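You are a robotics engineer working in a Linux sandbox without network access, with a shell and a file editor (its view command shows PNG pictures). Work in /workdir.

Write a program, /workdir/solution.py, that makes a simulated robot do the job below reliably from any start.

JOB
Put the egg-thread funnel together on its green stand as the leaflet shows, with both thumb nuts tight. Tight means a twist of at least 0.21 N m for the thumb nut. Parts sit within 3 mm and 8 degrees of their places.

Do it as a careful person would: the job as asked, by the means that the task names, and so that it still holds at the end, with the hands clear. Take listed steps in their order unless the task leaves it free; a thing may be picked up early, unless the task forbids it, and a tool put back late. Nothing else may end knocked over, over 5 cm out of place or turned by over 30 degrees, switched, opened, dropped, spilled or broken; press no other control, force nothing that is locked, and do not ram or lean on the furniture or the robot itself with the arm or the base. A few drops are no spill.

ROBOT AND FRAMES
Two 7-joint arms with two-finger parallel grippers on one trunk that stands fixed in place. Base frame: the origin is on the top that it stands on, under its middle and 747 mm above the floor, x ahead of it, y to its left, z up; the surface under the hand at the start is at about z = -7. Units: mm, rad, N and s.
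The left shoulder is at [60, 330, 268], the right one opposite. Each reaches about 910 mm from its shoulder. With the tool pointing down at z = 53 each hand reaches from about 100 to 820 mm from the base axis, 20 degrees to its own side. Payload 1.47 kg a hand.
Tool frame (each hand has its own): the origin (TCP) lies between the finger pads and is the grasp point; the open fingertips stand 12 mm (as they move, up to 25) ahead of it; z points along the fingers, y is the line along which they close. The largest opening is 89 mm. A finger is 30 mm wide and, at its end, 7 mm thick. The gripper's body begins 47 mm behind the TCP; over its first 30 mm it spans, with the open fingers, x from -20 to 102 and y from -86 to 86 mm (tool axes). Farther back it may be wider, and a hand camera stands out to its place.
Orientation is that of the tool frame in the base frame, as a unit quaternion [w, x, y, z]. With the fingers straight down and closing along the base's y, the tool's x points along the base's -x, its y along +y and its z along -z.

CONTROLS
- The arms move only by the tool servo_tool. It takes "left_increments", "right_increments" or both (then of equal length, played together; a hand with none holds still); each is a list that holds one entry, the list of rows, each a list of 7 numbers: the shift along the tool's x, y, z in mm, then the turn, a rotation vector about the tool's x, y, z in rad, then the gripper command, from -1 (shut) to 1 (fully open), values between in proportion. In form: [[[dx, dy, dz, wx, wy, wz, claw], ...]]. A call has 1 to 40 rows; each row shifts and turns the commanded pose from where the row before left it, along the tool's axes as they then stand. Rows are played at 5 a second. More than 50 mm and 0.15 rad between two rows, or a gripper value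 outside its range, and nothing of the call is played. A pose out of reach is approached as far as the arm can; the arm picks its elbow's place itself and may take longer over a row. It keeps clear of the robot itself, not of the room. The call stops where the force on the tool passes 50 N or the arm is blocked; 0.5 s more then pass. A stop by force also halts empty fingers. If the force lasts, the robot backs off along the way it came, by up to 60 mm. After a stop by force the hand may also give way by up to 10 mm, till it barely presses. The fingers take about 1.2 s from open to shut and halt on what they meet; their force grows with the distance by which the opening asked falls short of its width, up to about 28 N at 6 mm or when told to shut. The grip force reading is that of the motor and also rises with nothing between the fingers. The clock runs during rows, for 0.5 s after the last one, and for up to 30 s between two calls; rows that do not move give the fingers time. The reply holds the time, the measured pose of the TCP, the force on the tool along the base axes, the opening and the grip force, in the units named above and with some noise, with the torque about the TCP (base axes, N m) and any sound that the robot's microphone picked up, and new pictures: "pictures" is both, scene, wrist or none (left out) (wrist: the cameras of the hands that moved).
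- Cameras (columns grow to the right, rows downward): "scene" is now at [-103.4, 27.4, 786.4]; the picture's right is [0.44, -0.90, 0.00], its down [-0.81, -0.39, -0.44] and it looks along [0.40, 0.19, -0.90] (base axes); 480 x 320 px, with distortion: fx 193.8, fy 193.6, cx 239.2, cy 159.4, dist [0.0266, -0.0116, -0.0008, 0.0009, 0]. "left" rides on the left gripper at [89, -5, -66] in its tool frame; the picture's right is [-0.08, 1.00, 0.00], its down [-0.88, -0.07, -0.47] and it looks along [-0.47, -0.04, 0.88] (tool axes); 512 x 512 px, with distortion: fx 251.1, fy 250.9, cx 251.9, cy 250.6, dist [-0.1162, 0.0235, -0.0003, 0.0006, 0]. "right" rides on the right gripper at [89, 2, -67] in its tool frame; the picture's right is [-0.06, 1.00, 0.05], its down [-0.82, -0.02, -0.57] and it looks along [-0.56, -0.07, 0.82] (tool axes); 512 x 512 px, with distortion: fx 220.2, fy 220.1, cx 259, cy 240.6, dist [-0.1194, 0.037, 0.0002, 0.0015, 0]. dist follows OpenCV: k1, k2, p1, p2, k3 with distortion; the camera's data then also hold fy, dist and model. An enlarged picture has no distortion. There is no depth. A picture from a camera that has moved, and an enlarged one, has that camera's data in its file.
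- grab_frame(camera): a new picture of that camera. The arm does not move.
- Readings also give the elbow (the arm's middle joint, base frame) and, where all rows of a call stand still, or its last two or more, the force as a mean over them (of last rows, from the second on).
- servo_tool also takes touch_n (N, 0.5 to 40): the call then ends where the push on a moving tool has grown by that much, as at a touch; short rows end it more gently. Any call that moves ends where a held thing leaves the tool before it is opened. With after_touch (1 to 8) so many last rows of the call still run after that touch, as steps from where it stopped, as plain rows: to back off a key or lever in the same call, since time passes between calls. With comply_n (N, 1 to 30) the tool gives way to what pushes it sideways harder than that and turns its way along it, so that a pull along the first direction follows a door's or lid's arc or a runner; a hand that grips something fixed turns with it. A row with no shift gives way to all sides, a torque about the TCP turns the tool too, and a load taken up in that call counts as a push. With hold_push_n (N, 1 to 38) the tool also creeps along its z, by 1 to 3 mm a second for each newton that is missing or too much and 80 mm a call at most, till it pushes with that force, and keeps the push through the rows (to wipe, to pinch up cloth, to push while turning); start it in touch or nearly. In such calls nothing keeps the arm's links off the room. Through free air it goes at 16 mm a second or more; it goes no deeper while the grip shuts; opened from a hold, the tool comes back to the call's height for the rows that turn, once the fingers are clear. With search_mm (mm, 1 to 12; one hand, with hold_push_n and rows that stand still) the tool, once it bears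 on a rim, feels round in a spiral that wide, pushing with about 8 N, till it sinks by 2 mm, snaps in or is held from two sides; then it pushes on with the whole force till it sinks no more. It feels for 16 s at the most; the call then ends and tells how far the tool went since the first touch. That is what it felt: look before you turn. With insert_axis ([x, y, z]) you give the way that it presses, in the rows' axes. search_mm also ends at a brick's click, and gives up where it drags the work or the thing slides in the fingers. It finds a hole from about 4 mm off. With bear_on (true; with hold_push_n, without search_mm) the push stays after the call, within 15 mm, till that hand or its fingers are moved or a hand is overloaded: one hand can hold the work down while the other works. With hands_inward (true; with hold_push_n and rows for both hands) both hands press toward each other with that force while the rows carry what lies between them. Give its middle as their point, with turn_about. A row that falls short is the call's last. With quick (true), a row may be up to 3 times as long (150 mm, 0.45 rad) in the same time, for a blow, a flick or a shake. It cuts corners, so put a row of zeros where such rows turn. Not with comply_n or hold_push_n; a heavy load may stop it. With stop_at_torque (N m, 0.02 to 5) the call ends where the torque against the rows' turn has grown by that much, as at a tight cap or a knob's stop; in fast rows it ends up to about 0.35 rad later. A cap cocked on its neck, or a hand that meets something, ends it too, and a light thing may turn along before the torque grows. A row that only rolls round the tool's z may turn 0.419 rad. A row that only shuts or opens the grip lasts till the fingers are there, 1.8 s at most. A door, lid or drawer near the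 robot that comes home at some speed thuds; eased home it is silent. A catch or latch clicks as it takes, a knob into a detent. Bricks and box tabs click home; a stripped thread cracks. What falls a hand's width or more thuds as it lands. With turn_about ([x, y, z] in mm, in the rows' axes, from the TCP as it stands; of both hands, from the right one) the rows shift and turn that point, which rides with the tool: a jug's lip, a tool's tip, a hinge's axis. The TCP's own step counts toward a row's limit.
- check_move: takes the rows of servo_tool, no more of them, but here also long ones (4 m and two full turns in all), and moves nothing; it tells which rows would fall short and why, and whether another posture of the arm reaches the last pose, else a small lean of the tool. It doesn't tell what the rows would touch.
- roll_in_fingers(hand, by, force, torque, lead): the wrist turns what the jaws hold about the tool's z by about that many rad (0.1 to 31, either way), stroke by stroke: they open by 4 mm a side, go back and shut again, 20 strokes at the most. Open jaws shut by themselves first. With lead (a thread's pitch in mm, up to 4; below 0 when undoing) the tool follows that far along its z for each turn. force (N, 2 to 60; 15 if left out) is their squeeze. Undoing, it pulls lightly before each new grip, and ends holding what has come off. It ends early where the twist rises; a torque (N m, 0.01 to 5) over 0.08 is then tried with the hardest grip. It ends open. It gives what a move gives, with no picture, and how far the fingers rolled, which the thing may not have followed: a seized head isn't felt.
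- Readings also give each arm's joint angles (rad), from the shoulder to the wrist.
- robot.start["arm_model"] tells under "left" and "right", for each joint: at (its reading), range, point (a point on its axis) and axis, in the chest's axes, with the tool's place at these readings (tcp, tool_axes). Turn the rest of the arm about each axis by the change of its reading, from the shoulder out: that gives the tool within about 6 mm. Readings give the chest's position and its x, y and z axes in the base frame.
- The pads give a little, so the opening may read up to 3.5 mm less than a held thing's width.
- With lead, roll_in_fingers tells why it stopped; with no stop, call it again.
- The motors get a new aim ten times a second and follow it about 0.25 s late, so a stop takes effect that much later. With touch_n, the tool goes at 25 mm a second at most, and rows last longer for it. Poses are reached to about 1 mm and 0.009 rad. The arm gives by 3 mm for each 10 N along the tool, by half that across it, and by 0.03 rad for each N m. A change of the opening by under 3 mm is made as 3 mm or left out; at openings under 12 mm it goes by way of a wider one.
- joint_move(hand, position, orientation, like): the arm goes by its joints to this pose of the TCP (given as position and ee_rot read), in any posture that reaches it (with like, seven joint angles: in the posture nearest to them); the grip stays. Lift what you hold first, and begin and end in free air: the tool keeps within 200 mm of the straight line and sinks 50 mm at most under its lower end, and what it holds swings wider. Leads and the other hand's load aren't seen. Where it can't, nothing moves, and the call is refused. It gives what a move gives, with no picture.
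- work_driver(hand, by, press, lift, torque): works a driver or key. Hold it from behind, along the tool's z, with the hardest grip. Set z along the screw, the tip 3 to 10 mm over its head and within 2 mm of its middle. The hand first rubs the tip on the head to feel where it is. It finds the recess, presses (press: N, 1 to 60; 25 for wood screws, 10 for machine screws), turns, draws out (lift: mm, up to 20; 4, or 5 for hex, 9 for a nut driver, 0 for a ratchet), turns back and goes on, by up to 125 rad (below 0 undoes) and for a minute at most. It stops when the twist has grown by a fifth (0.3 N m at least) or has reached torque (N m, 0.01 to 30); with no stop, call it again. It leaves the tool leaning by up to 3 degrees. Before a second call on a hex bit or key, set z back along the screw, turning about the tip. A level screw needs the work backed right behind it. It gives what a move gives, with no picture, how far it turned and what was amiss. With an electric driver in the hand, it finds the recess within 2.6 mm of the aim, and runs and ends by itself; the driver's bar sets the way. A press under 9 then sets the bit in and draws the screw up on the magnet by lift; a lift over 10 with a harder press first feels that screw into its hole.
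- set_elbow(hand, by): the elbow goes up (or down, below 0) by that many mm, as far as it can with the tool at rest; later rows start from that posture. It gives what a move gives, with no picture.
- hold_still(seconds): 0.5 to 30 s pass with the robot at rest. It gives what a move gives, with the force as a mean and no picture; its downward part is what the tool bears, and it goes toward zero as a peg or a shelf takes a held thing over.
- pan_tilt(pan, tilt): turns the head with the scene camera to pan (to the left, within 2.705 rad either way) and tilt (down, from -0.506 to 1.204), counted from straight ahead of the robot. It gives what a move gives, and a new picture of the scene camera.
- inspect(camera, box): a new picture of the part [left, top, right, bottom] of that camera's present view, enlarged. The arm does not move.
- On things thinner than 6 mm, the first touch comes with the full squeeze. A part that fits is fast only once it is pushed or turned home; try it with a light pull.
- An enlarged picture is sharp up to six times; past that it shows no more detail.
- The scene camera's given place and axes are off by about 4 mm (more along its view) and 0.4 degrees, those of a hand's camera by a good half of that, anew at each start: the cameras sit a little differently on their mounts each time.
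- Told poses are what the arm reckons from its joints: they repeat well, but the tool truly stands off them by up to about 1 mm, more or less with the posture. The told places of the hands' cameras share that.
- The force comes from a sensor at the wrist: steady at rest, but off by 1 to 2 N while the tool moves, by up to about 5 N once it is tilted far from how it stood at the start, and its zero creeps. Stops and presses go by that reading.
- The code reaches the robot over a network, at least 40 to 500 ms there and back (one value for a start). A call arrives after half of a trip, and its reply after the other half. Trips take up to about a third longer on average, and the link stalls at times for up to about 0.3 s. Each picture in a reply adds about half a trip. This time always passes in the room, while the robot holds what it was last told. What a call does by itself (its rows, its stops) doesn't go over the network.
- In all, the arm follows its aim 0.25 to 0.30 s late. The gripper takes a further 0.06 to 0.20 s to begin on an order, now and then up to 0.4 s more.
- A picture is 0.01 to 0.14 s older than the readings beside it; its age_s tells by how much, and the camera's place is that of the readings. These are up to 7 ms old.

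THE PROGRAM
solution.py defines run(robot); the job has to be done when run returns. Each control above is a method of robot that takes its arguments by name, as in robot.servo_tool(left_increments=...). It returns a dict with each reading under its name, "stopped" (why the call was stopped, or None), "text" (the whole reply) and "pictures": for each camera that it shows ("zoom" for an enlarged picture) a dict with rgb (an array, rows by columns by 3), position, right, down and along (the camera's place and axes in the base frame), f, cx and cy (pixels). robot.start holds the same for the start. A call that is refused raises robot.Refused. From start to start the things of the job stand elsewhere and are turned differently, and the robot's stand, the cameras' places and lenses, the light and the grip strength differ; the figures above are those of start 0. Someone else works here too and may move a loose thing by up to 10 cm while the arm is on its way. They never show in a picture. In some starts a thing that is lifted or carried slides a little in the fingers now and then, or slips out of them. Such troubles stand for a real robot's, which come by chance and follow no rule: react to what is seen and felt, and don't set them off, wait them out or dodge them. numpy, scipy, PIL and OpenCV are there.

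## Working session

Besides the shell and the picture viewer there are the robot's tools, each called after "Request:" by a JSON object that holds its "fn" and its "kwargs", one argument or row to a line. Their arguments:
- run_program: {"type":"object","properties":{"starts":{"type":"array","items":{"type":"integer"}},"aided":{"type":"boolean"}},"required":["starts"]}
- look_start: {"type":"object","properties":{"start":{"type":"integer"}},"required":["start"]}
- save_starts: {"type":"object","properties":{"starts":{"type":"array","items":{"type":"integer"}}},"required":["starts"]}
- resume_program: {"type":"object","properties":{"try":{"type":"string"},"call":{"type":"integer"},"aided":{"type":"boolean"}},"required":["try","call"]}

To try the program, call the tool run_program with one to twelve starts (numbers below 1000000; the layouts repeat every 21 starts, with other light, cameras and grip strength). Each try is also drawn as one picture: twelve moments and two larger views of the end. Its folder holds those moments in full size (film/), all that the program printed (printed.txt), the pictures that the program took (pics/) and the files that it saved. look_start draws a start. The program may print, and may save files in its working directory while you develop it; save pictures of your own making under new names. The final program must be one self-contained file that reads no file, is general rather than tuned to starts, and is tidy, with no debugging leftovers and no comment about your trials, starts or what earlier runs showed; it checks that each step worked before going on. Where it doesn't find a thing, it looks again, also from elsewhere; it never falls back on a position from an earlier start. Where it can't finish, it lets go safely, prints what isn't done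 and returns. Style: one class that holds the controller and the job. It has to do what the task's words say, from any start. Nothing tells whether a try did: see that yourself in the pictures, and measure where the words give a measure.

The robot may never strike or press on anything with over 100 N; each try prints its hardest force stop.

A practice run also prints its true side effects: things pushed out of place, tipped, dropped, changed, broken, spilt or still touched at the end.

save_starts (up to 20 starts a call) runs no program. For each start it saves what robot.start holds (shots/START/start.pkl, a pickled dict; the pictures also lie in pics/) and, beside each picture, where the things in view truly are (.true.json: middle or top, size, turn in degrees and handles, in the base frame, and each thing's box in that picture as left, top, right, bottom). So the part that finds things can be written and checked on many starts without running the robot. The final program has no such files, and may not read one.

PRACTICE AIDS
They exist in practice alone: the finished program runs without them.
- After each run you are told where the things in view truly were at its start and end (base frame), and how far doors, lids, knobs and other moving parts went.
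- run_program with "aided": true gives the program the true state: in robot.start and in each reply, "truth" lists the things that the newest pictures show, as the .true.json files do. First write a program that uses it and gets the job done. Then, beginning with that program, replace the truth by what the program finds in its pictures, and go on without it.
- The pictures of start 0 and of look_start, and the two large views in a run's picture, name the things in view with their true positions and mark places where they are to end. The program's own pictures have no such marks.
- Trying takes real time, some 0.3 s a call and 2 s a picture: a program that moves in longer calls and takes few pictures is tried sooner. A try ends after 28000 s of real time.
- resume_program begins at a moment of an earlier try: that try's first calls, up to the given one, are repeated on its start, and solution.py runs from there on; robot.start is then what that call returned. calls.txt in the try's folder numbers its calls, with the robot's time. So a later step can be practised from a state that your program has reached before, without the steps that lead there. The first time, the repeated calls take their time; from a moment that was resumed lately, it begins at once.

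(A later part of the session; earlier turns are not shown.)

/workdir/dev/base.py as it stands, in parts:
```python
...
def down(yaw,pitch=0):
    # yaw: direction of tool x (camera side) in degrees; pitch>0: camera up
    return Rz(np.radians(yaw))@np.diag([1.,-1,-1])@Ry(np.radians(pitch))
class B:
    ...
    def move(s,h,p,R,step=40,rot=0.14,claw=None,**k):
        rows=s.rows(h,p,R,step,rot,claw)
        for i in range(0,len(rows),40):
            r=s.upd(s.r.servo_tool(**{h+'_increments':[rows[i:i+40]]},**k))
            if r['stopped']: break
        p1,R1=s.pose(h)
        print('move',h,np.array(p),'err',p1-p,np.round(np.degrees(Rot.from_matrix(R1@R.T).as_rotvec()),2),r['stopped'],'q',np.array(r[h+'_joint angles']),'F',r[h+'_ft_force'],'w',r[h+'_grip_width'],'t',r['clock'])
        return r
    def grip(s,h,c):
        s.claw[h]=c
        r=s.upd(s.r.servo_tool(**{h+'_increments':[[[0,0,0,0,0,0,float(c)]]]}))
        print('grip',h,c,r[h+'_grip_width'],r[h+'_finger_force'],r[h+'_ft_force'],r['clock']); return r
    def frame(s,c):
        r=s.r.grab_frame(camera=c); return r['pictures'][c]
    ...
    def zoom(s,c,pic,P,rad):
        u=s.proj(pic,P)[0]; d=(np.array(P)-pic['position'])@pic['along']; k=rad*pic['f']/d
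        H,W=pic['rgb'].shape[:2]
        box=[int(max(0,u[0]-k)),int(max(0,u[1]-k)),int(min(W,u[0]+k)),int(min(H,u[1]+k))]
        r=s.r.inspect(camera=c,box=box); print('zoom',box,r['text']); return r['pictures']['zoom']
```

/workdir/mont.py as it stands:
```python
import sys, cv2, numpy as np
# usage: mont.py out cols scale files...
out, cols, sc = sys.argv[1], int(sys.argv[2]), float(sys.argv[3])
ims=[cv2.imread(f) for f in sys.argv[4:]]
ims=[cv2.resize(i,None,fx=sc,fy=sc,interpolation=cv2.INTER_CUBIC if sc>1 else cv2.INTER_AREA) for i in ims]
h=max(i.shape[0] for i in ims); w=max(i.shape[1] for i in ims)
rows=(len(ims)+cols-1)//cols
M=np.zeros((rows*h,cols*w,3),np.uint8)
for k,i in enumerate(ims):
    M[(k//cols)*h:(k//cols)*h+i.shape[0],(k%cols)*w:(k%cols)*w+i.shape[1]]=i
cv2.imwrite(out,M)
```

View /tmp/a.png

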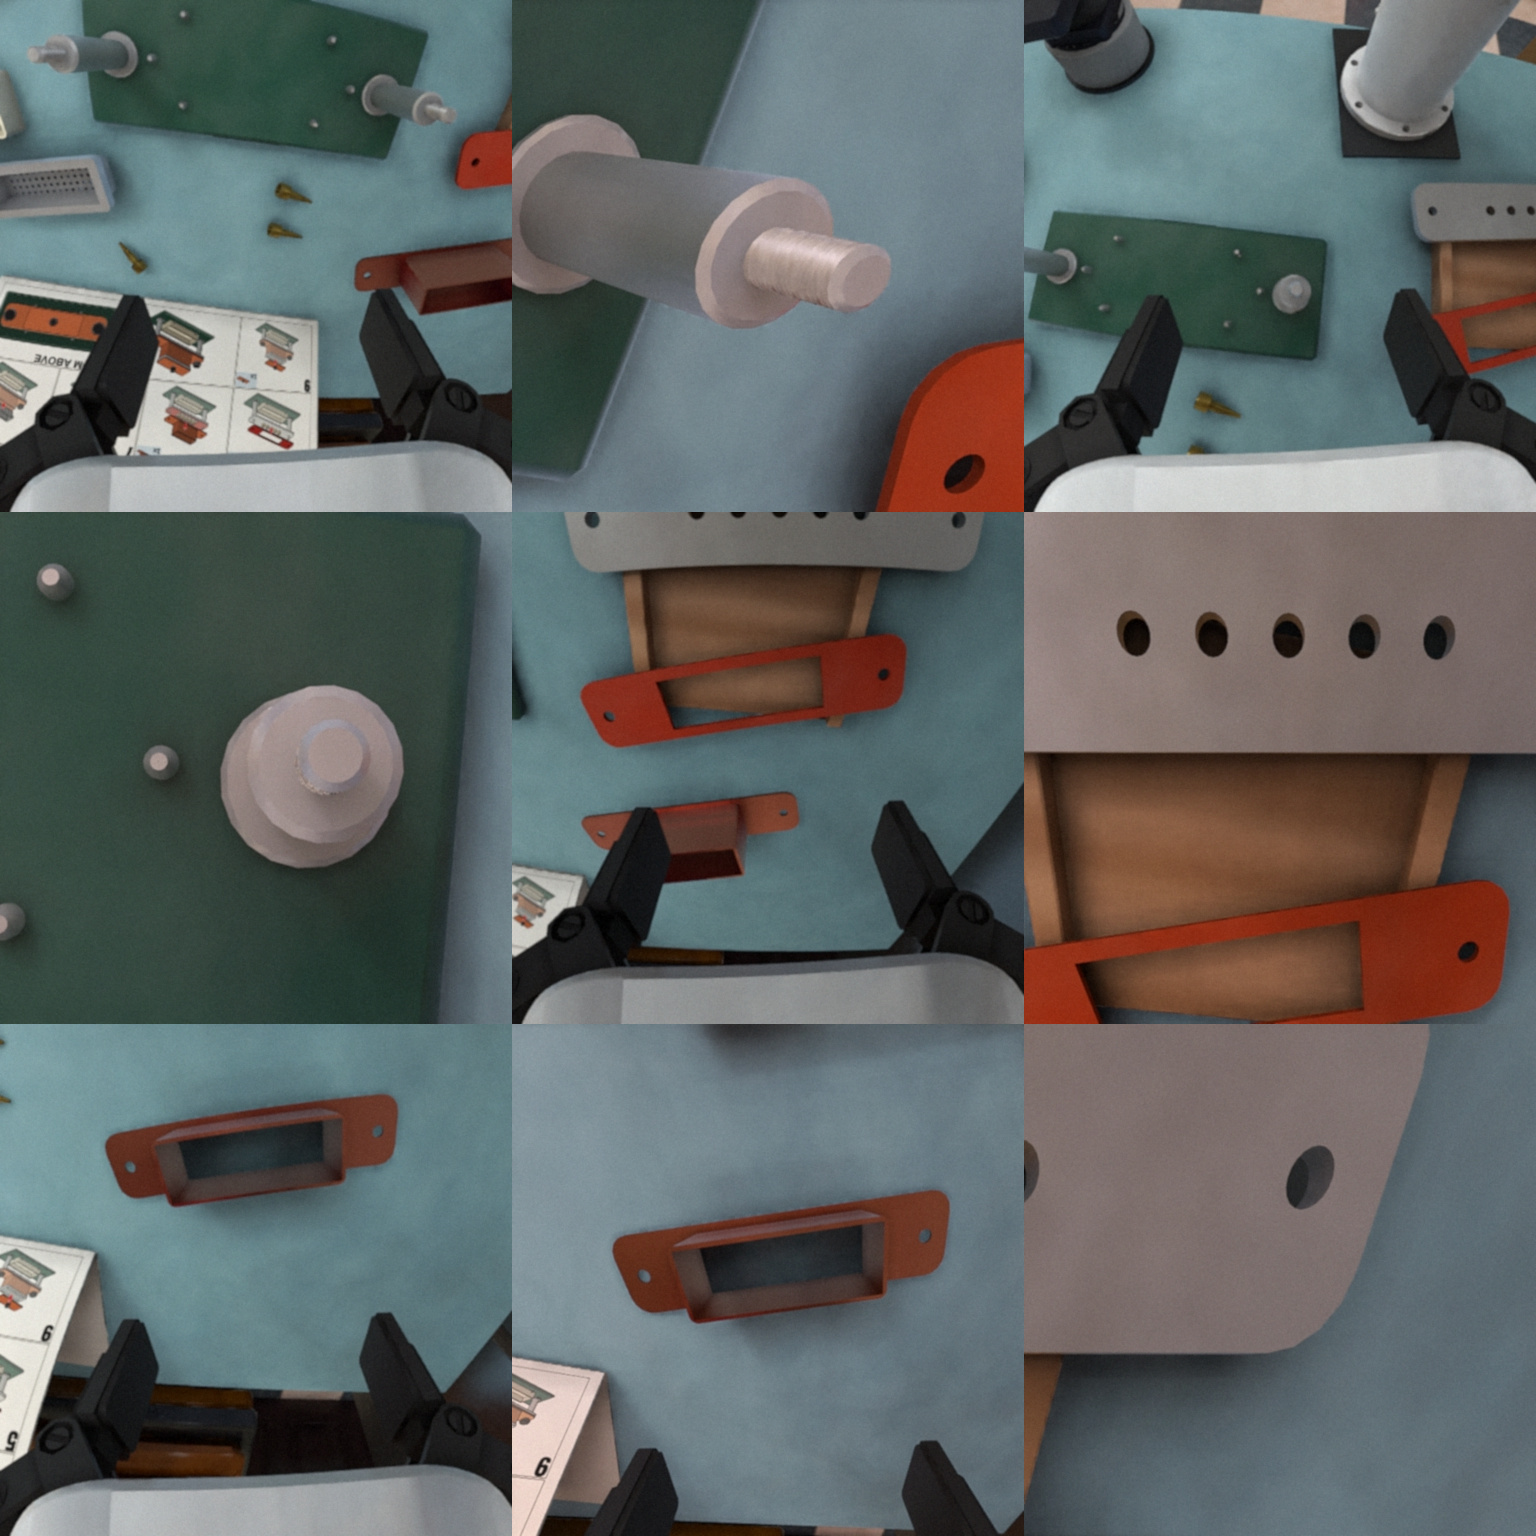

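View /tmp/b.png

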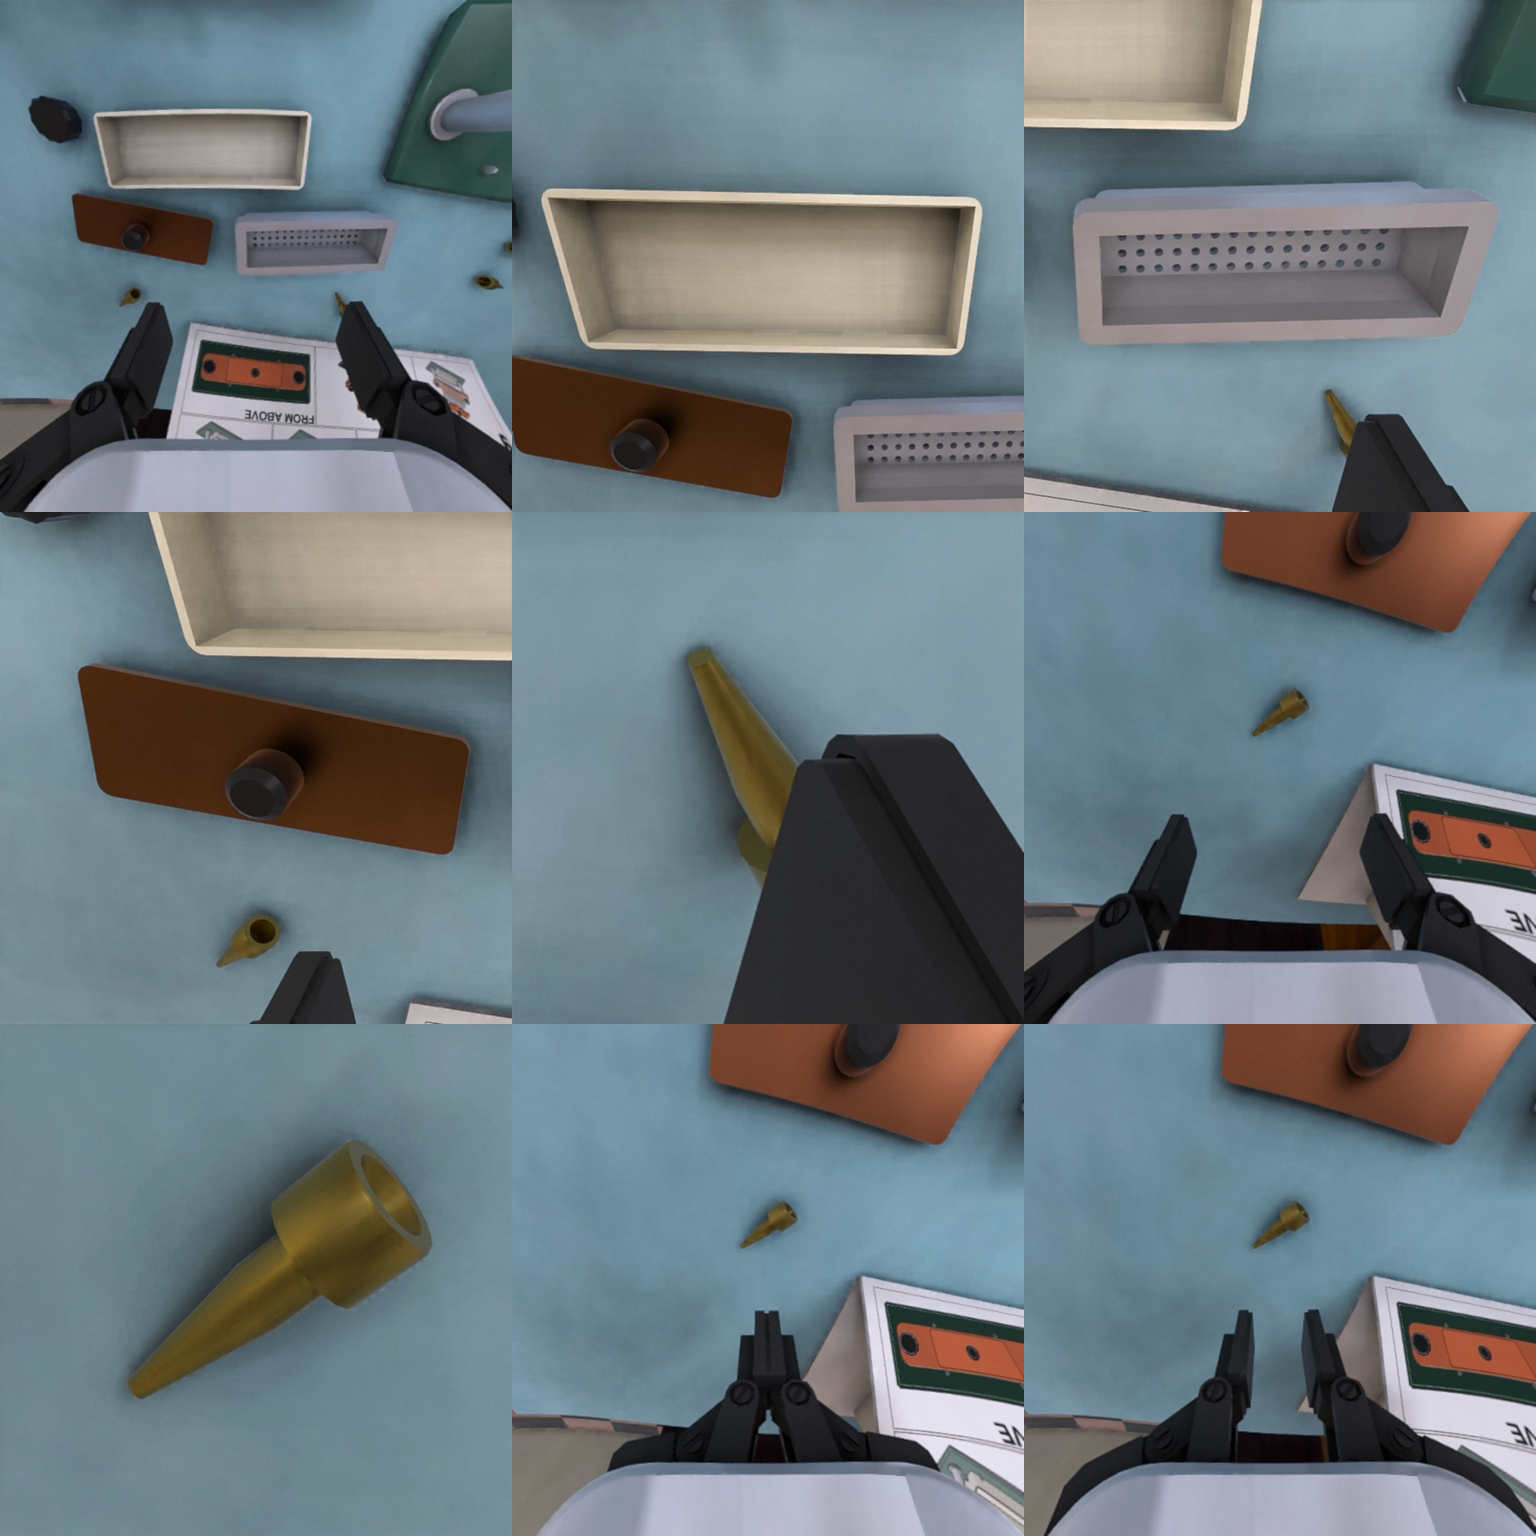

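```bash
cd /workdir; cat > dev/layouts.py <<'E'
import json,numpy as np,cv2,pickle
def things(s):
    T={}
    for c in ('scene','left','right'):
        for t in json.load(open(f'/workdir/shots/{s}/pics/000_{c}.true.json'))['things']: T[(t['name'],tuple(t['centre']))]=t
    return list(T.values())
if __name__=='__main__':
    ims=[]
    col={'drip pan':(150,200,220),'spout plate':(130,130,130),'gasket':(0,0,255),'copper funnel':(30,80,160),'brass spout':(0,160,160),'yolk sieve':(200,100,100),'funnel lid':(0,100,220),'thumb nut':(0,0,0),'leaflet':(200,0,200),'plate rest':(100,160,200),'spout rack':(80,180,240),'funnel stand':(0,120,0)}
    for s in range(20):
        im=np.full((300,480,3),255,np.uint8); k=0.3
        f=lambda p:(int((240-p[1]*k)*16),int((255-p[0]*k)*16))
        for y in (330,-330): cv2.circle(im,f((60,y)),int(63*k*16),(0,0,0),1,cv2.LINE_AA,4)
        cv2.circle(im,f((-60,0)),int(55*k*16),(0,0,0),1,cv2.LINE_AA,4)
        hard=[]
        for t in things(s):
            a=np.radians(t['yaw']);R=np.array([[np.cos(a),-np.sin(a)],[np.sin(a),np.cos(a)]])
            L,W=t['size'][:2]
            if t['name']=='brass spout': L,W=24,24
            P=np.array([[L,W],[L,-W],[-L,-W],[-L,W]])/2@R.T+t['centre'][:2]
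            cv2.polylines(im,[np.array([f(p) for p in P])],True,col[t['name']],1,cv2.LINE_AA,4)
            c=np.array(t['centre'][:2]); d=[np.hypot(*(c-[60,y])) for y in(330,-330)]
            if min(d)<200 or np.hypot(*(c-[-60,0]))<180: hard.append((t['name'],t['centre'][:2],int(d[0]),int(d[1])))
        print(s,hard)
        cv2.putText(im,str(s),(5,20),0,0.7,(0,0,0),2); cv2.rectangle(im,(0,0),(479,299),(0,0,0))
        ims.append(im)
    cv2.imwrite('/tmp/a.png',np.vstack([np.hstack(ims[i:i+4]) for i in range(0,20,4)]))
E
python3 dev/layouts.py
```

```text
0 [('brass spout', [178.0, -290.0], 631, 124), ('brass spout', [171.0, 258.0], 132, 598), ('thumb nut', [192.0, -197.0], 543, 187), ('thumb nut', [50.0, -90.0], 420, 240)]
1 [('spout plate', [207.0, 446.0], 187, 789), ('brass spout', [171.0, -200.0], 541, 170), ('thumb nut', [252.0, -298.0], 656, 194), ('thumb nut', [180.0, -331.0], 671, 120)]
2 [('brass spout', [186.0, -246.0], 589, 151), ('brass spout', [115.0, -174.0], 506, 165), ('thumb nut', [221.0, -259.0], 610, 175)]
3 [('brass spout', [65.0, -151.0], 481, 179), ('thumb nut', [95.0, -250.0], 581, 87), ('thumb nut', [203.0, -257.0], 604, 160)]
4 [('brass spout', [198.0, 345.0], 138, 688), ('brass spout', [64.0, -172.0], 502, 158), ('brass spout', [122.0, -216.0], 549, 129)]
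5 []
6 [('spout plate', [221.0, 320.0], 161, 669), ('brass spout', [-2.0, -234.0], 567, 114), ('brass spout', [103.0, 19.0], 313, 351), ('brass spout', [9.0, -92.0], 425, 243), ('spout rack', [216.0, -295.0], 644, 159)]
7 [('brass spout', [153.0, 214.0], 148, 551)]
8 [('brass spout', [57.0, -227.0], 557, 103)]
9 [('drip pan', [228.0, -340.0], 690, 168), ('brass spout', [163.0, 171.0], 189, 511), ('thumb nut', [95.0, -189.0], 520, 145)]
10 [('brass spout', [86.0, -479.0], 809, 151), ('funnel lid', [68.0, -139.0], 469, 191), ('thumb nut', [25.0, -445.0], 775, 120)]
11 [('thumb nut', [111.0, -43.0], 376, 291), ('funnel stand', [225.0, 289.0], 170, 640)]
12 [('spout plate', [138.0, 476.0], 165, 809), ('brass spout', [68.0, -156.0], 486, 174), ('brass spout', [91.0, -66.0], 397, 265)]
13 [('thumb nut', [155.0, -291.0], 628, 102), ('thumb nut', [69.0, -196.0], 526, 134)]
14 [('yolk sieve', [168.0, -187.0], 528, 179), ('thumb nut', [87.0, 196.0], 136, 526), ('funnel stand', [204.0, 309.0], 145, 655)]
15 [('brass spout', [42.0, -156.0], 486, 174), ('brass spout', [151.0, 211.0], 149, 548)]
16 [('brass spout', [77.0, -102.0], 432, 228), ('thumb nut', [83.0, -241.0], 571, 91), ('thumb nut', [137.0, 177.0], 171, 512)]
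17 [('brass spout', [94.0, 249.0], 87, 579), ('brass spout', [101.0, 163.0], 171, 494)]
18 [('spout plate', [194.0, 472.0], 195, 813), ('brass spout', [107.0, -13.0], 346, 320), ('thumb nut', [202.0, -270.0], 616, 154), ('thumb nut', [161.0, -173.0], 513, 186)]
19 [('spout plate', [143.0, 510.0], 198, 844), ('brass spout', [95.0, 33.0], 299, 364), ('brass spout', [77.0, -186.0], 516, 145), ('brass spout', [151.0, -152.0], 490, 199)]
```

View /tmp/a.png

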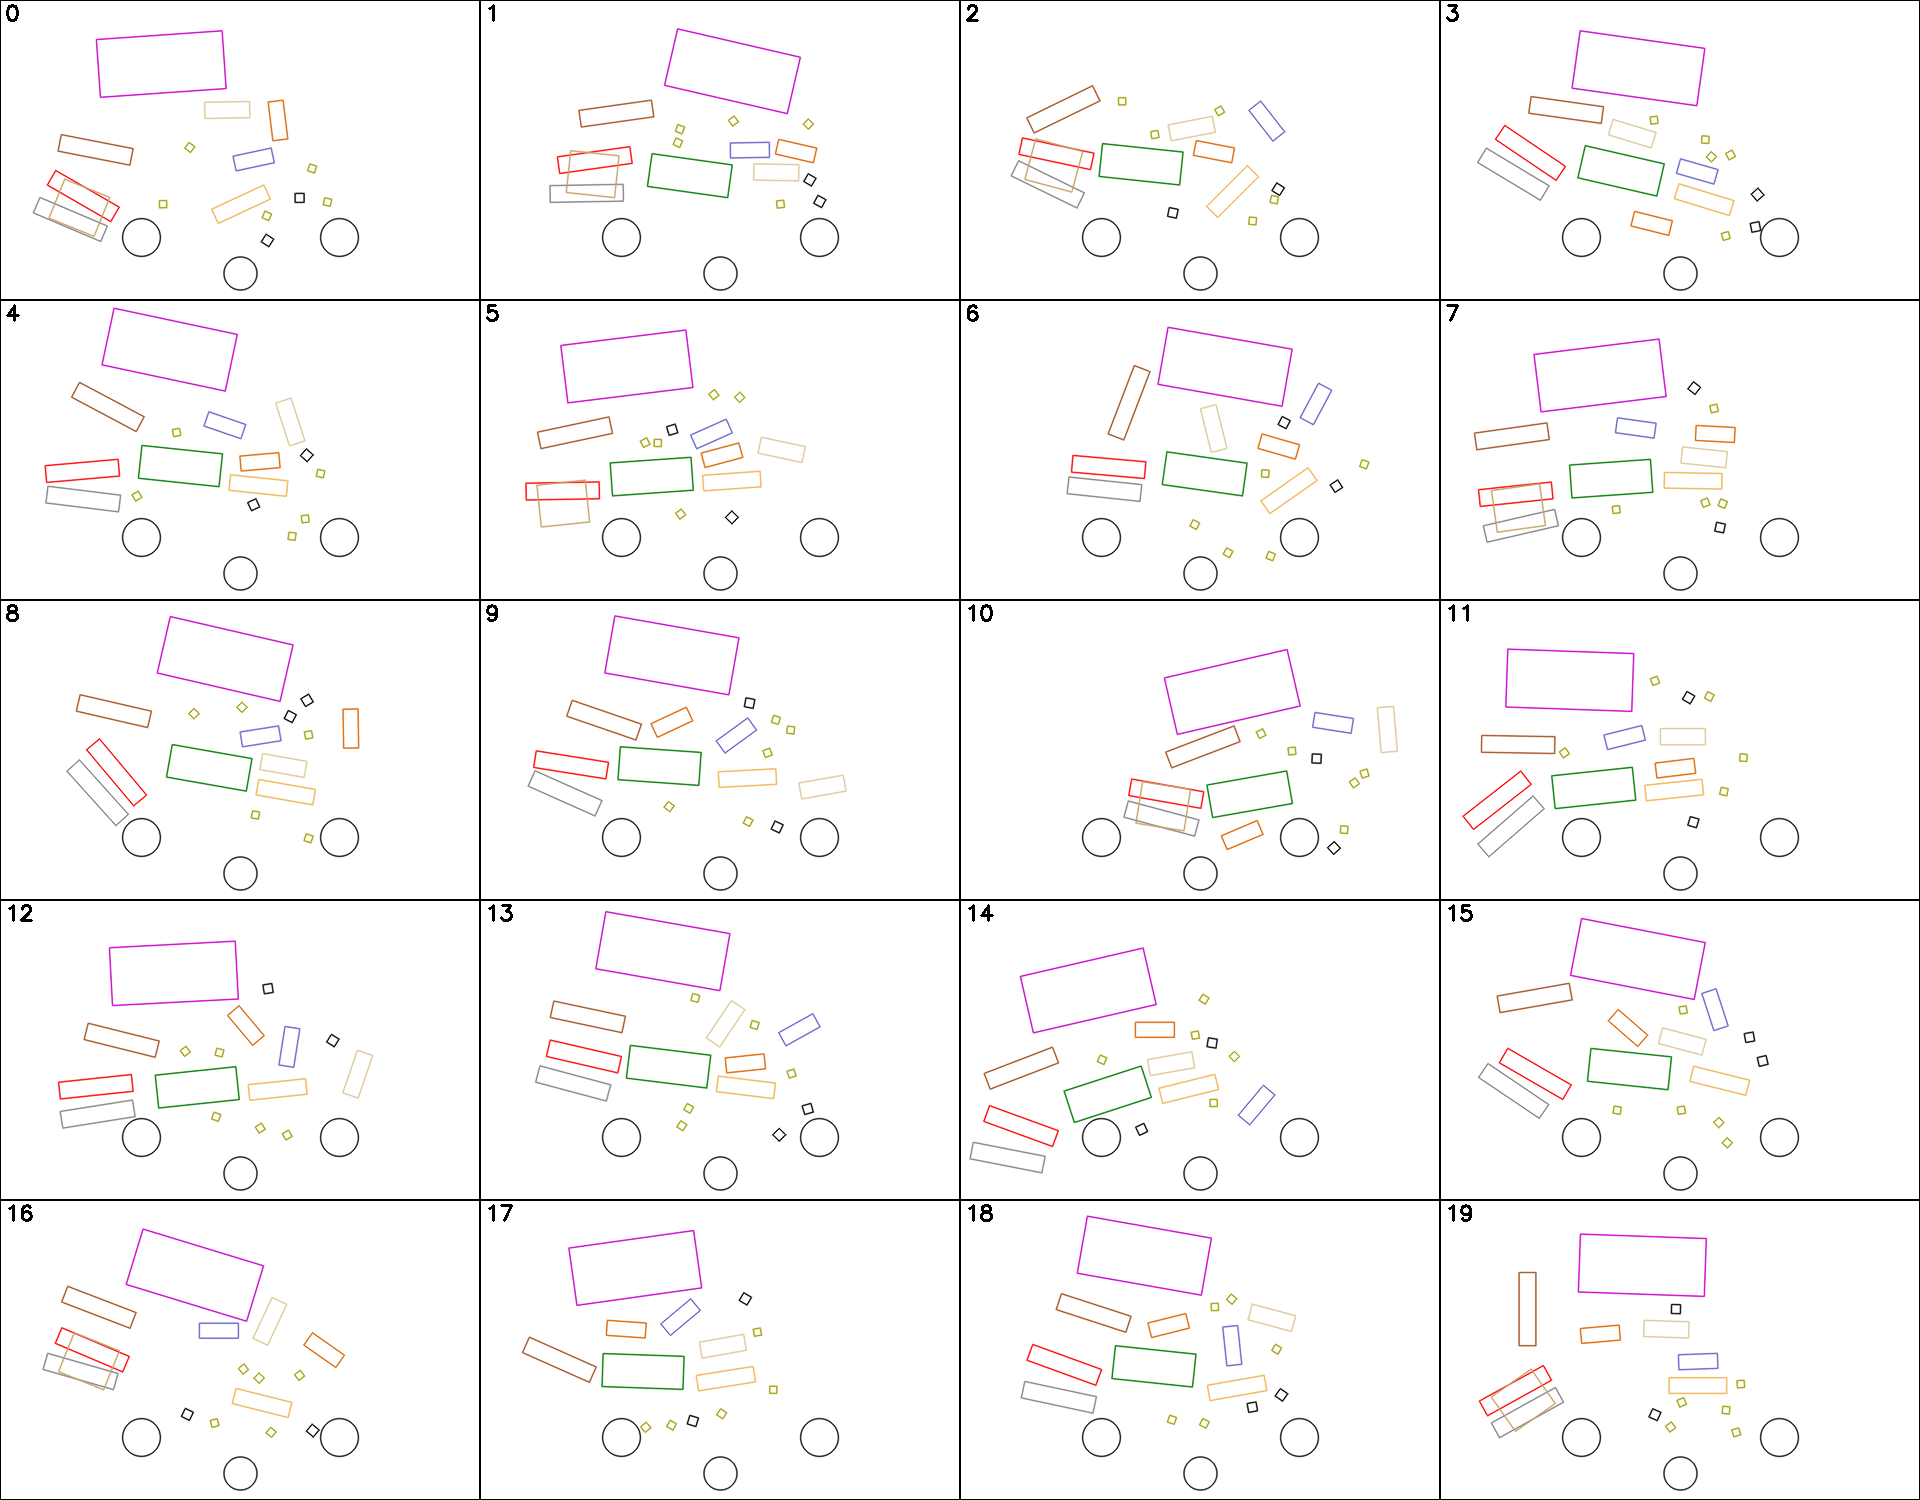

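```bash
cd /workdir; python3 - <<'E'
import pickle,numpy as np
np.set_printoptions(precision=1,suppress=True,linewidth=200)
for s in range(20):
    st=pickle.load(open(f'shots/{s}/start.pkl','rb'))
    m=st['arm_model']; P=st['pictures']
    print(s,m['left']['point'][0],m['right']['point'][0],st['chest position'],P['scene']['position'],P['scene']['f'],P['left']['f'],P['right']['f'],P['scene']['rgb'].shape,P['left']['rgb'].shape, st['left_grip_width'])
E
python3 mont.py /tmp/a.png 2 2 shots/3/pics/000_scene.png shots/14/pics/000_scene.png shots/16/pics/000_scene.png shots/17/pics/000_scene.png
```

```text
0 [60.0, 330.0, 0.0] [60.0, -330.0, 0.0] [-0.0, 0.1, 268.3] [-103.4   27.4  786.4] 193.8 251.1 220.2 (320, 480, 3) (512, 512, 3) 88.8
1 [60.0, 330.0, 0.0] [60.0, -330.0, 0.0] [0.0, 0.0, 268.0] [-95.2  12.1 789.2] 244.9 281.5 227.9 (320, 480, 3) (512, 512, 3) 88.8
2 [60.0, 330.0, 0.0] [60.0, -330.0, 0.0] [-0.0, -0.1, 267.9] [-100.7   22.1  786.7] 265.0 222.9 261.8 (320, 480, 3) (512, 512, 3) 88.7
3 [60.0, 330.0, 0.0] [60.0, -330.0, 0.0] [-0.0, 0.0, 268.0] [-100.7   20.4  786.1] 183.6 258.8 288.4 (320, 480, 3) (512, 512, 3) 88.9
4 [60.0, 330.0, 0.0] [60.0, -330.0, 0.0] [0.1, -0.1, 267.9] [-100.5   17.1  785.4] 217.9 236.7 228.9 (320, 480, 3) (512, 512, 3) 88.9
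5 [60.0, 330.0, 0.0] [60.0, -330.0, 0.0] [-0.0, -0.0, 268.0] [-100.8   26.5  788.1] 227.5 208.9 240.8 (320, 480, 3) (512, 512, 3) 88.9
6 [60.0, 330.0, 0.0] [60.0, -330.0, 0.0] [0.0, -0.1, 268.0] [-98.3  -2.  785.3] 270.3 289.1 247.0 (320, 480, 3) (512, 512, 3) 88.9
7 [60.0, 330.0, 0.0] [60.0, -330.0, 0.0] [0.1, 0.0, 267.9] [-106.8   31.9  785.6] 199.2 246.4 251.4 (320, 480, 3) (512, 512, 3) 88.8
8 [60.0, 330.0, 0.0] [60.0, -330.0, 0.0] [-0.1, -0.1, 267.9] [-100.6   16.   785.1] 217.0 215.9 246.7 (320, 480, 3) (512, 512, 3) 88.8
9 [60.0, 330.0, 0.0] [60.0, -330.0, 0.0] [0.2, -0.1, 267.9] [-98.2  12.3 786.5] 250.5 227.5 299.1 (320, 480, 3) (512, 512, 3) 88.9
10 [60.0, 330.0, 0.0] [60.0, -330.0, 0.0] [-0.2, 0.1, 268.1] [-104.4  -20.5  783.3] 205.5 286.1 257.7 (320, 480, 3) (512, 512, 3) 88.8
11 [60.0, 330.0, 0.0] [60.0, -330.0, 0.0] [-0.2, 0.2, 267.8] [-105.8   33.7  786.9] 258.3 215.5 242.1 (320, 480, 3) (512, 512, 3) 88.8
12 [60.0, 330.0, 0.0] [60.0, -330.0, 0.0] [-0.1, -0.0, 268.0] [-100.1    9.6  784.4] 233.4 230.3 250.8 (320, 480, 3) (512, 512, 3) 88.9
13 [60.0, 330.0, 0.0] [60.0, -330.0, 0.0] [0.2, 0.0, 268.0] [-99.4  12.3 785.4] 227.0 239.6 254.4 (320, 480, 3) (512, 512, 3) 88.9
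14 [60.0, 330.0, 0.0] [60.0, -330.0, 0.0] [-0.1, 0.1, 268.0] [-110.8   38.   785.8] 229.3 222.9 215.3 (320, 480, 3) (512, 512, 3) 88.9
15 [60.0, 330.0, 0.0] [60.0, -330.0, 0.0] [0.1, -0.0, 268.1] [-103.7   25.6  785.5] 186.2 246.4 232.8 (320, 480, 3) (512, 512, 3) 88.8
16 [60.0, 330.0, 0.0] [60.0, -330.0, 0.0] [0.0, 0.2, 268.0] [-99.4  10.7 785.2] 230.5 272.3 232.3 (320, 480, 3) (512, 512, 3) 88.7
17 [60.0, 330.0, 0.0] [60.0, -330.0, 0.0] [0.1, -0.0, 267.9] [-106.8   36.8  788. ] 256.3 256.9 254.1 (320, 480, 3) (512, 512, 3) 88.7
18 [60.0, 330.0, 0.0] [60.0, -330.0, 0.0] [-0.1, -0.1, 268.0] [-92.   28.3 797.7] 193.9 235.2 241.1 (320, 480, 3) (512, 512, 3) 89.0
19 [60.0, 330.0, 0.0] [60.0, -330.0, 0.0] [-0.1, -0.0, 268.0] [-106.    31.5  786. ] 253.0 258.4 231.8 (320, 480, 3) (512, 512, 3) 88.7
```

View /tmp/a.png

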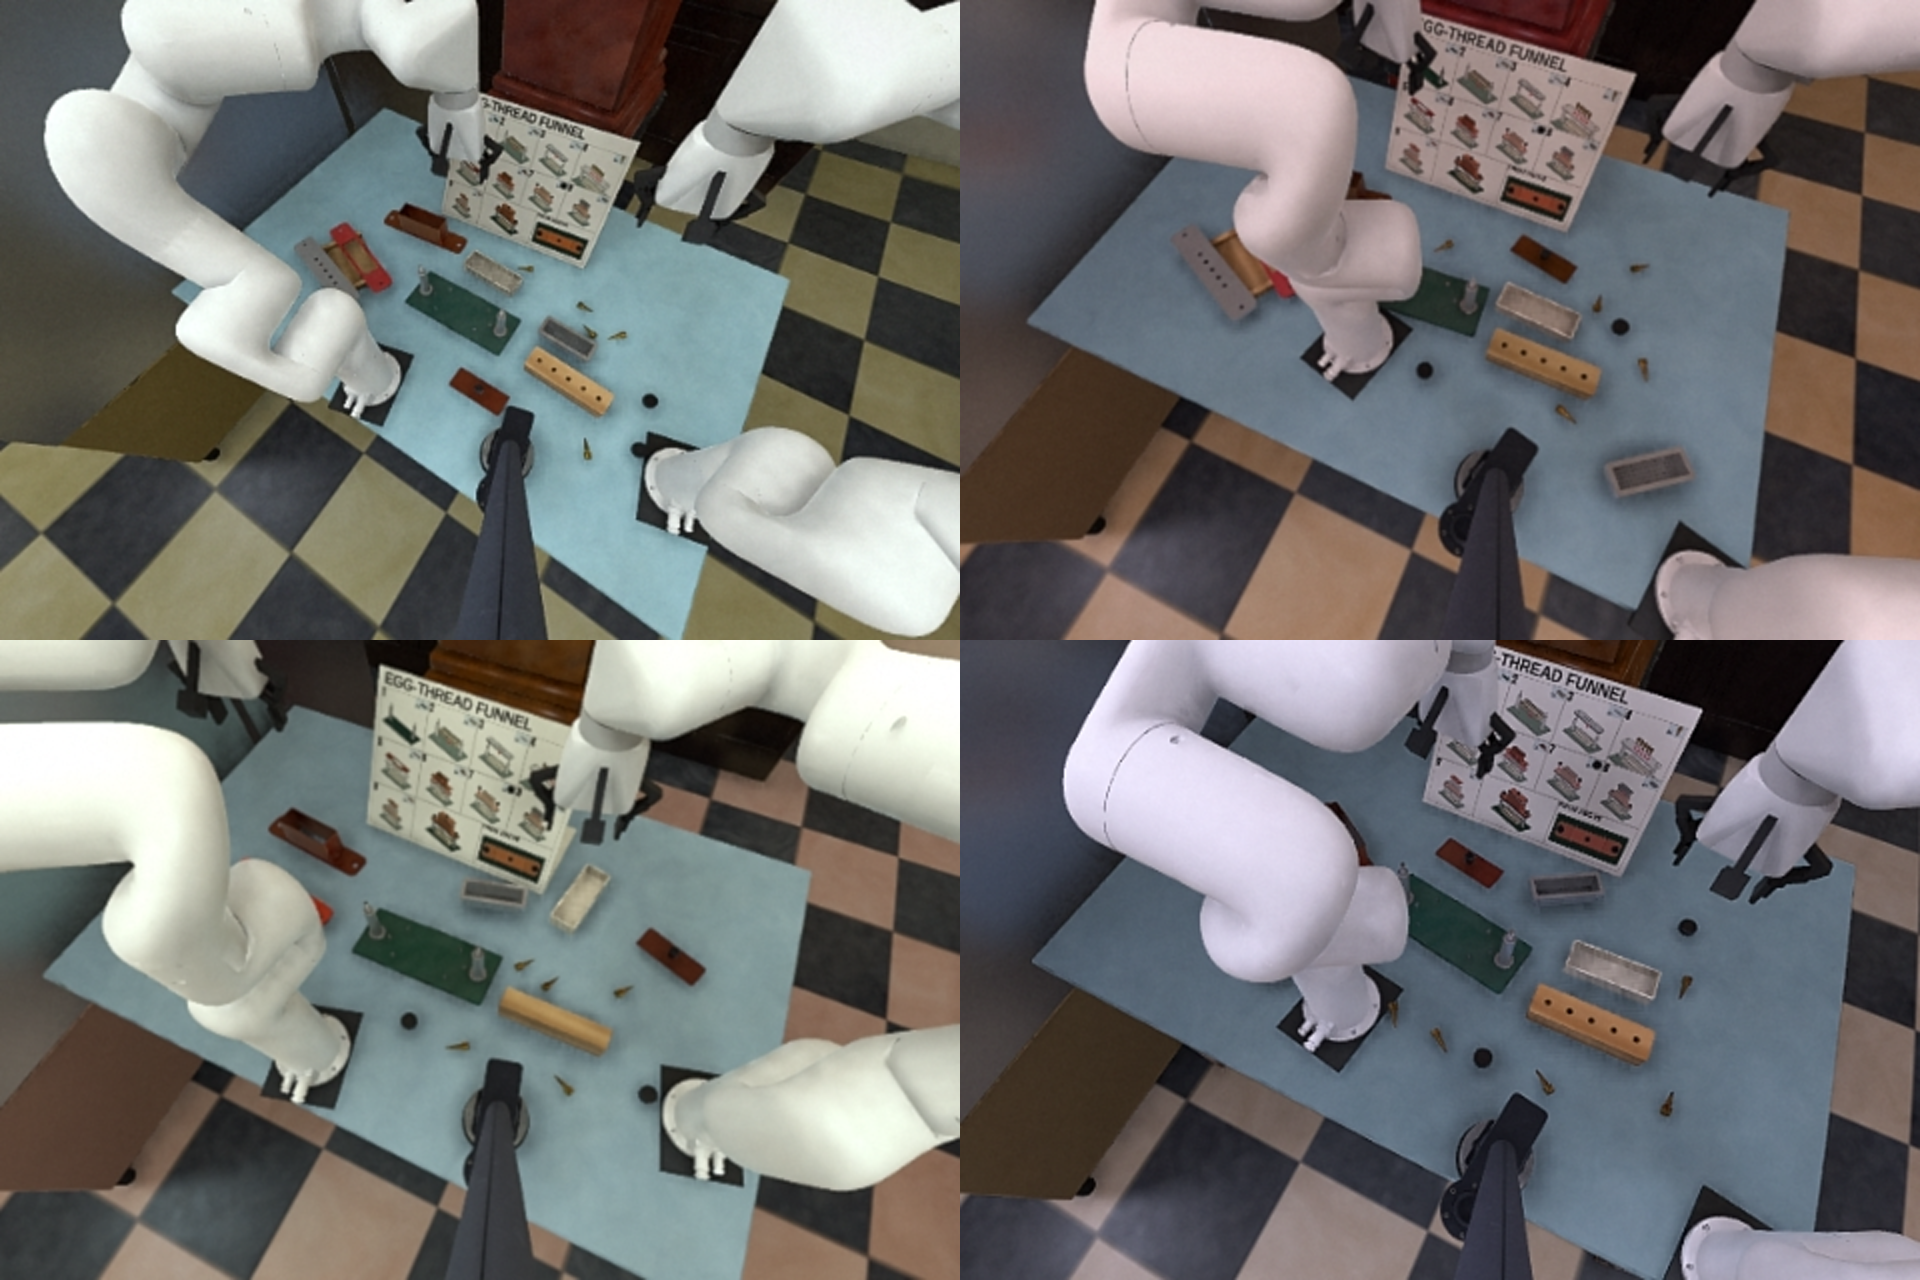

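Request:
{"fn": "save_starts", "kwargs": {
  "starts": [21,22,23,24,25,26,27,28,29,30,31,32,33,34,35,36,37,38,39,40]
}}

```text
shots/21: start.pkl, pics/000_scene.true.json, pics/000_right.true.json, pics/000_left.true.json
shots/22: start.pkl, pics/000_scene.true.json, pics/000_right.true.json, pics/000_left.true.json
shots/23: start.pkl, pics/000_scene.true.json, pics/000_right.true.json, pics/000_left.true.json
shots/24: start.pkl, pics/000_scene.true.json, pics/000_right.true.json, pics/000_left.true.json
shots/25: start.pkl, pics/000_scene.true.json, pics/000_right.true.json, pics/000_left.true.json
shots/26: start.pkl, pics/000_scene.true.json, pics/000_right.true.json, pics/000_left.true.json
shots/27: start.pkl, pics/000_scene.true.json, pics/000_right.true.json, pics/000_left.true.json
shots/28: start.pkl, pics/000_scene.true.json, pics/000_right.true.json, pics/000_left.true.json
shots/29: start.pkl, pics/000_scene.true.json, pics/000_right.true.json, pics/000_left.true.json
shots/30: start.pkl, pics/000_scene.true.json, pics/000_right.true.json, pics/000_left.true.json
shots/31: start.pkl, pics/000_scene.true.json, pics/000_right.true.json, pics/000_left.true.json
shots/32: start.pkl, pics/000_scene.true.json, pics/000_right.true.json, pics/000_left.true.json
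shots/33: start.pkl, pics/000_scene.true.json, pics/000_right.true.json, pics/000_left.true.json
shots/34: start.pkl, pics/000_scene.true.json, pics/000_right.true.json, pics/000_left.true.json
shots/35: start.pkl, pics/000_scene.true.json, pics/000_right.true.json, pics/000_left.true.json
shots/36: start.pkl, pics/000_scene.true.json, pics/000_right.true.json, pics/000_left.true.json
shots/37: start.pkl, pics/000_scene.true.json, pics/000_right.true.json, pics/000_left.true.json
shots/38: start.pkl, pics/000_scene.true.json, pics/000_right.true.json, pics/000_left.true.json
shots/39: start.pkl, pics/000_scene.true.json, pics/000_right.true.json, pics/000_left.true.json
shots/40: start.pkl, pics/000_scene.true.json, pics/000_right.true.json, pics/000_left.true.json
```

```bash
cd /workdir; python3 - <<'E'
import sys; sys.path.insert(0,'dev')
from layouts import things
import numpy as np
for s in range(20):
    A,B=things(s),things(s+21)
    out=[]
    for b in B:
        c=[a for a in A if a['name']==b['name']]
        if not c: out.append(('new',b['name'],b['centre'],b['yaw'],b['tilt'])); continue
        a=min(c,key=lambda a:np.linalg.norm(np.subtract(a['centre'],b['centre'])))
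        d=np.subtract(a['centre'],b['centre'])
        if np.abs(d).max()>1 or a['tilt']!=b['tilt'] or abs(a['yaw']-b['yaw'])>1: out.append((b['name'],d.tolist(),b['yaw']-a['yaw'],b['tilt']))
    print(s,out[:5],len(out))
E
cat > dev/e2.py <<'E'
def run(robot):
    b=B(robot)
    t=time.time()
    b.move('left',[450,213,350],down(180)); b.move('right',[550,-330,350],down(180))
    # the right hand seen from the left camera
    b.move('right',[330,-130,300],down(180))
    b.move('left',[330,200,330],down(180)); b.move('left',[330,200,330],down(90,40))
    p=b.frame('left'); b.zoom('left',p,[300,-130,380],170)
    b.move('right',[330,-130,300],down(90))
    p=b.frame('left'); b.zoom('left',p,[330,-100,380],170)
    b.move('right',[330,-130,300],down(0))
    b.grip('right',-0.4)
    b.move('right',[330,-130,300],down(-90))
    p=b.frame('left'); b.zoom('left',p,[330,-130,380],170)
    b.grip('right',1)
    b.move('right',[330,-130,300],down(0))
    b.move('right',[400,-430,350],down(0))
    # mast
    b.move('left',[330,200,330],down(45,30))
    p=b.frame('left'); b.zoom('left',p,[0,0,200],250)
    b.move('left',[200,50,330],down(90,30))
    p=b.frame('left')
    # side views
    b.move('left',[330,100,330],down(0,0))
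    b.move('left',[360,100,160],down(0,0))
    p=b.frame('left'); b.zoom('left',p,[266,102,60],150); b.zoom('left',p,[280,201,60],70); b.zoom('left',p,[252,3,100],25);b.zoom('left',p,[252,3,5],45)
    b.move('left',[360,100,250],down(0,0))
    b.move('left',[400,560,250],down(60,0))
    b.move('left',[400,560,90],down(60,0))
    p=b.frame('left'); b.zoom('left',p,[270,440,10],130); b.zoom('left',p,[473,347,30],100); b.zoom('left',p,[614,-40,128],260)
    b.move('right',[400,-430,350],down(-60))
    b.move('right',[380,-400,45],down(-60))
    p=b.frame('right'); b.zoom('right',p,[252,-298,6],30); b.zoom('right',p,[348,-252,12],70);b.zoom('right',p,[351,-98,14],70);b.zoom('right',p,[277,-186,9],80); b.zoom('right',p,[614,-40,128],260)
    b.move('right',[380,-400,200],down(-60))
    b.move('right',[200,-250,120],down(0))
    p=b.frame('right'); b.zoom('right',p,[252,-298,6],30);b.zoom('right',p,[171,-200,21],40)
    print(time.time()-t)
E
cat dev/base.py dev/e2.py > solution.py
```

```text
0 [('new', 'funnel stand', [254.0, 217.0, 52.0], -85.0, 0)] 1
1 [] 0
2 [('new', 'leaflet', [649.0, 56.0, 130.0], -95.0, 0)] 1
3 [] 0
4 [] 0
5 [] 0
6 [] 0
7 [] 0
8 [] 0
9 [] 0
10 [] 0
11 [('new', 'plate rest', [144.0, 587.0, 3.0], -58.0, 0)] 1
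12 [] 0
13 [] 0
14 [] 0
15 [] 0
16 [] 0
17 [('new', 'spout plate', [76.0, 551.0, 16.0], 73.0, 0), ('new', 'gasket', [148.0, 521.0, 14.0], 69.0, 0)] 2
18 [] 0
19 [('new', 'funnel stand', [268.0, 207.0, 52.0], -90.0, 0)] 1
```

Request:
{"fn": "run_program", "kwargs": {
  "starts": [1],
  "aided": true
}}

```text
start 1: the program crashed; ended at 9 s after 7 calls; force stops 0; side effects: none; picture: runs/006_start1/film.png
truly, at the start (base frame, mm): drip pan middle [277.0, -186.0, 9.0], turned -91.0 degrees; spout plate middle [207.0, 446.0, 18.0], turned 91.0 degrees; gasket middle [318.0, 419.0, 16.0], turned 98.0 degrees; copper funnel middle [473.0, 347.0, 26.0], turned -82.0 degrees; brass spout middle [376.0, 142.0, 1.0], turned -24.0 degrees; brass spout middle [448.0, -43.0, 1.0], turned 125.0 degrees; brass spout middle [421.0, 135.0, 1.0], turned -20.0 degrees; brass spout middle [438.0, -293.0, 1.0], turned -135.0 degrees; brass spout middle [171.0, -200.0, 21.0], turned 96.0 degrees; yolk sieve middle [351.0, -98.0, 14.0], turned -89.0 degrees; funnel lid middle [348.0, -252.0, 12.0], turned -103.0 degrees; thumb nut middle [252.0, -298.0, 6.0], turned -120.0 degrees; thumb nut middle [180.0, -331.0, 6.0], turned -28.0 degrees; funnel stand middle [266.0, 102.0, 55.0], turned -98.0 degrees; leaflet middle [614.0, -40.0, 128.0], turned -103.0 degrees; plate rest middle [271.0, 426.0, 5.0], turned -96.0 degrees
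truly, at the end (base frame, mm): drip pan middle [277.0, -186.0, 9.0], turned -91.0 degrees; spout plate middle [207.0, 446.0, 18.0], turned 91.0 degrees; gasket middle [318.0, 419.0, 16.0], turned 98.0 degrees; copper funnel middle [473.0, 347.0, 26.0], turned -82.0 degrees; brass spout middle [376.0, 142.0, 1.0], turned -24.0 degrees; brass spout middle [448.0, -43.0, 1.0], turned 125.0 degrees; brass spout middle [421.0, 135.0, 1.0], turned -20.0 degrees; brass spout middle [438.0, -293.0, 1.0], turned -135.0 degrees; brass spout middle [171.0, -200.0, 21.0], turned 96.0 degrees; yolk sieve middle [351.0, -98.0, 14.0], turned -89.0 degrees; funnel lid middle [348.0, -252.0, 12.0], turned -103.0 degrees; thumb nut middle [252.0, -298.0, 6.0], turned -120.0 degrees; thumb nut middle [180.0, -331.0, 6.0], turned -28.0 degrees; funnel stand middle [266.0, 102.0, 55.0], turned -98.0 degrees; spout rack middle [141.0, -180.0, 14.0], turned -94.0 degrees; leaflet middle [614.0, -40.0, 128.0], turned -103.0 degrees
move left [450 213 350] err [-0.4 -0.4 -0.3] [0. 0. 0.] None q [ 1.64 -0.58 -0.99  1.92 -0.48  1.57 -2.41] F [0.0, 0.0, -0.2] w 88.8 t 1.1
move right [ 550 -330  350] err [0.2 0.3 0.4] [-0.   -0.11  0.  ] None q [-1.22  0.77  1.81  1.59 -0.75  1.73 -2.6 ] F [0.1, -0.7, -0.4] w 88.8 t 2.1
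move right [ 330 -130  300] err [-0.6  0.3 -1. ] [-0.11 -0.11  0.  ] None q [-1.39  0.8   2.35  2.26 -0.54  1.51 -1.97] F [0.1, -0.2, -0.2] w 88.8 t 4.4
move left [330 200 330] err [-0.1  0.3 -0.5] [0.   0.   0.11] None q [ 1.45 -0.85 -0.64  2.27 -0.46  1.61 -2.17] F [-0.4, -0.1, 0.2] w 88.8 t 6.0
move left [330 200 330] err [ 0.3  0.5 -0.5] [-0.16  0.26 -0.25] None q [ 2.59 -1.08 -1.02  1.94 -0.84  2.53 -3.06] F [0.2, -0.4, -2.1] w 88.8 t 9.2
Traceback (most recent call last):
  File "solution.py", line 61, in run
    p=b.frame('left'); b.zoom('left',p,[300,-130,380],170)
                       ~~~~~~^^^^^^^^^^^^^^^^^^^^^^^^^^^^^
  File "solution.py", line 53, in zoom
    r=s.r.inspect(camera=c,box=box); print('zoom',box,r['text']); return r['pictures']['zoom']
Refused: 274652 is not a number from 0 to 512
```

```bash
cd /workdir; python3 - <<'E'
s=open('dev/base.py').read()
s=s.replace("        r=s.r.inspect(camera=c,box=box); print","        if d<0 or box[2]-box[0]<8 or box[3]-box[1]<8: print('zoom out of view',P); return None\n        r=s.r.inspect(camera=c,box=box); print")
open('dev/base.py','w').write(s)
s=open('dev/e2.py').read()
s=s.replace("b.move('left',[330,200,330],down(90,40))","b.move('left',[330,200,330],down(90)); b.move('left',[330,200,380],down(90,-50))")
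s=s.replace("down(45,30)","down(45,-35)").replace("b.move('left',[200,50,330],down(90,30))","b.move('left',[120,150,330],down(60,-25))")
open('dev/e2.py','w').write(s)
E
cat dev/base.py dev/e2.py > solution.py
```

```text
(no output)
```

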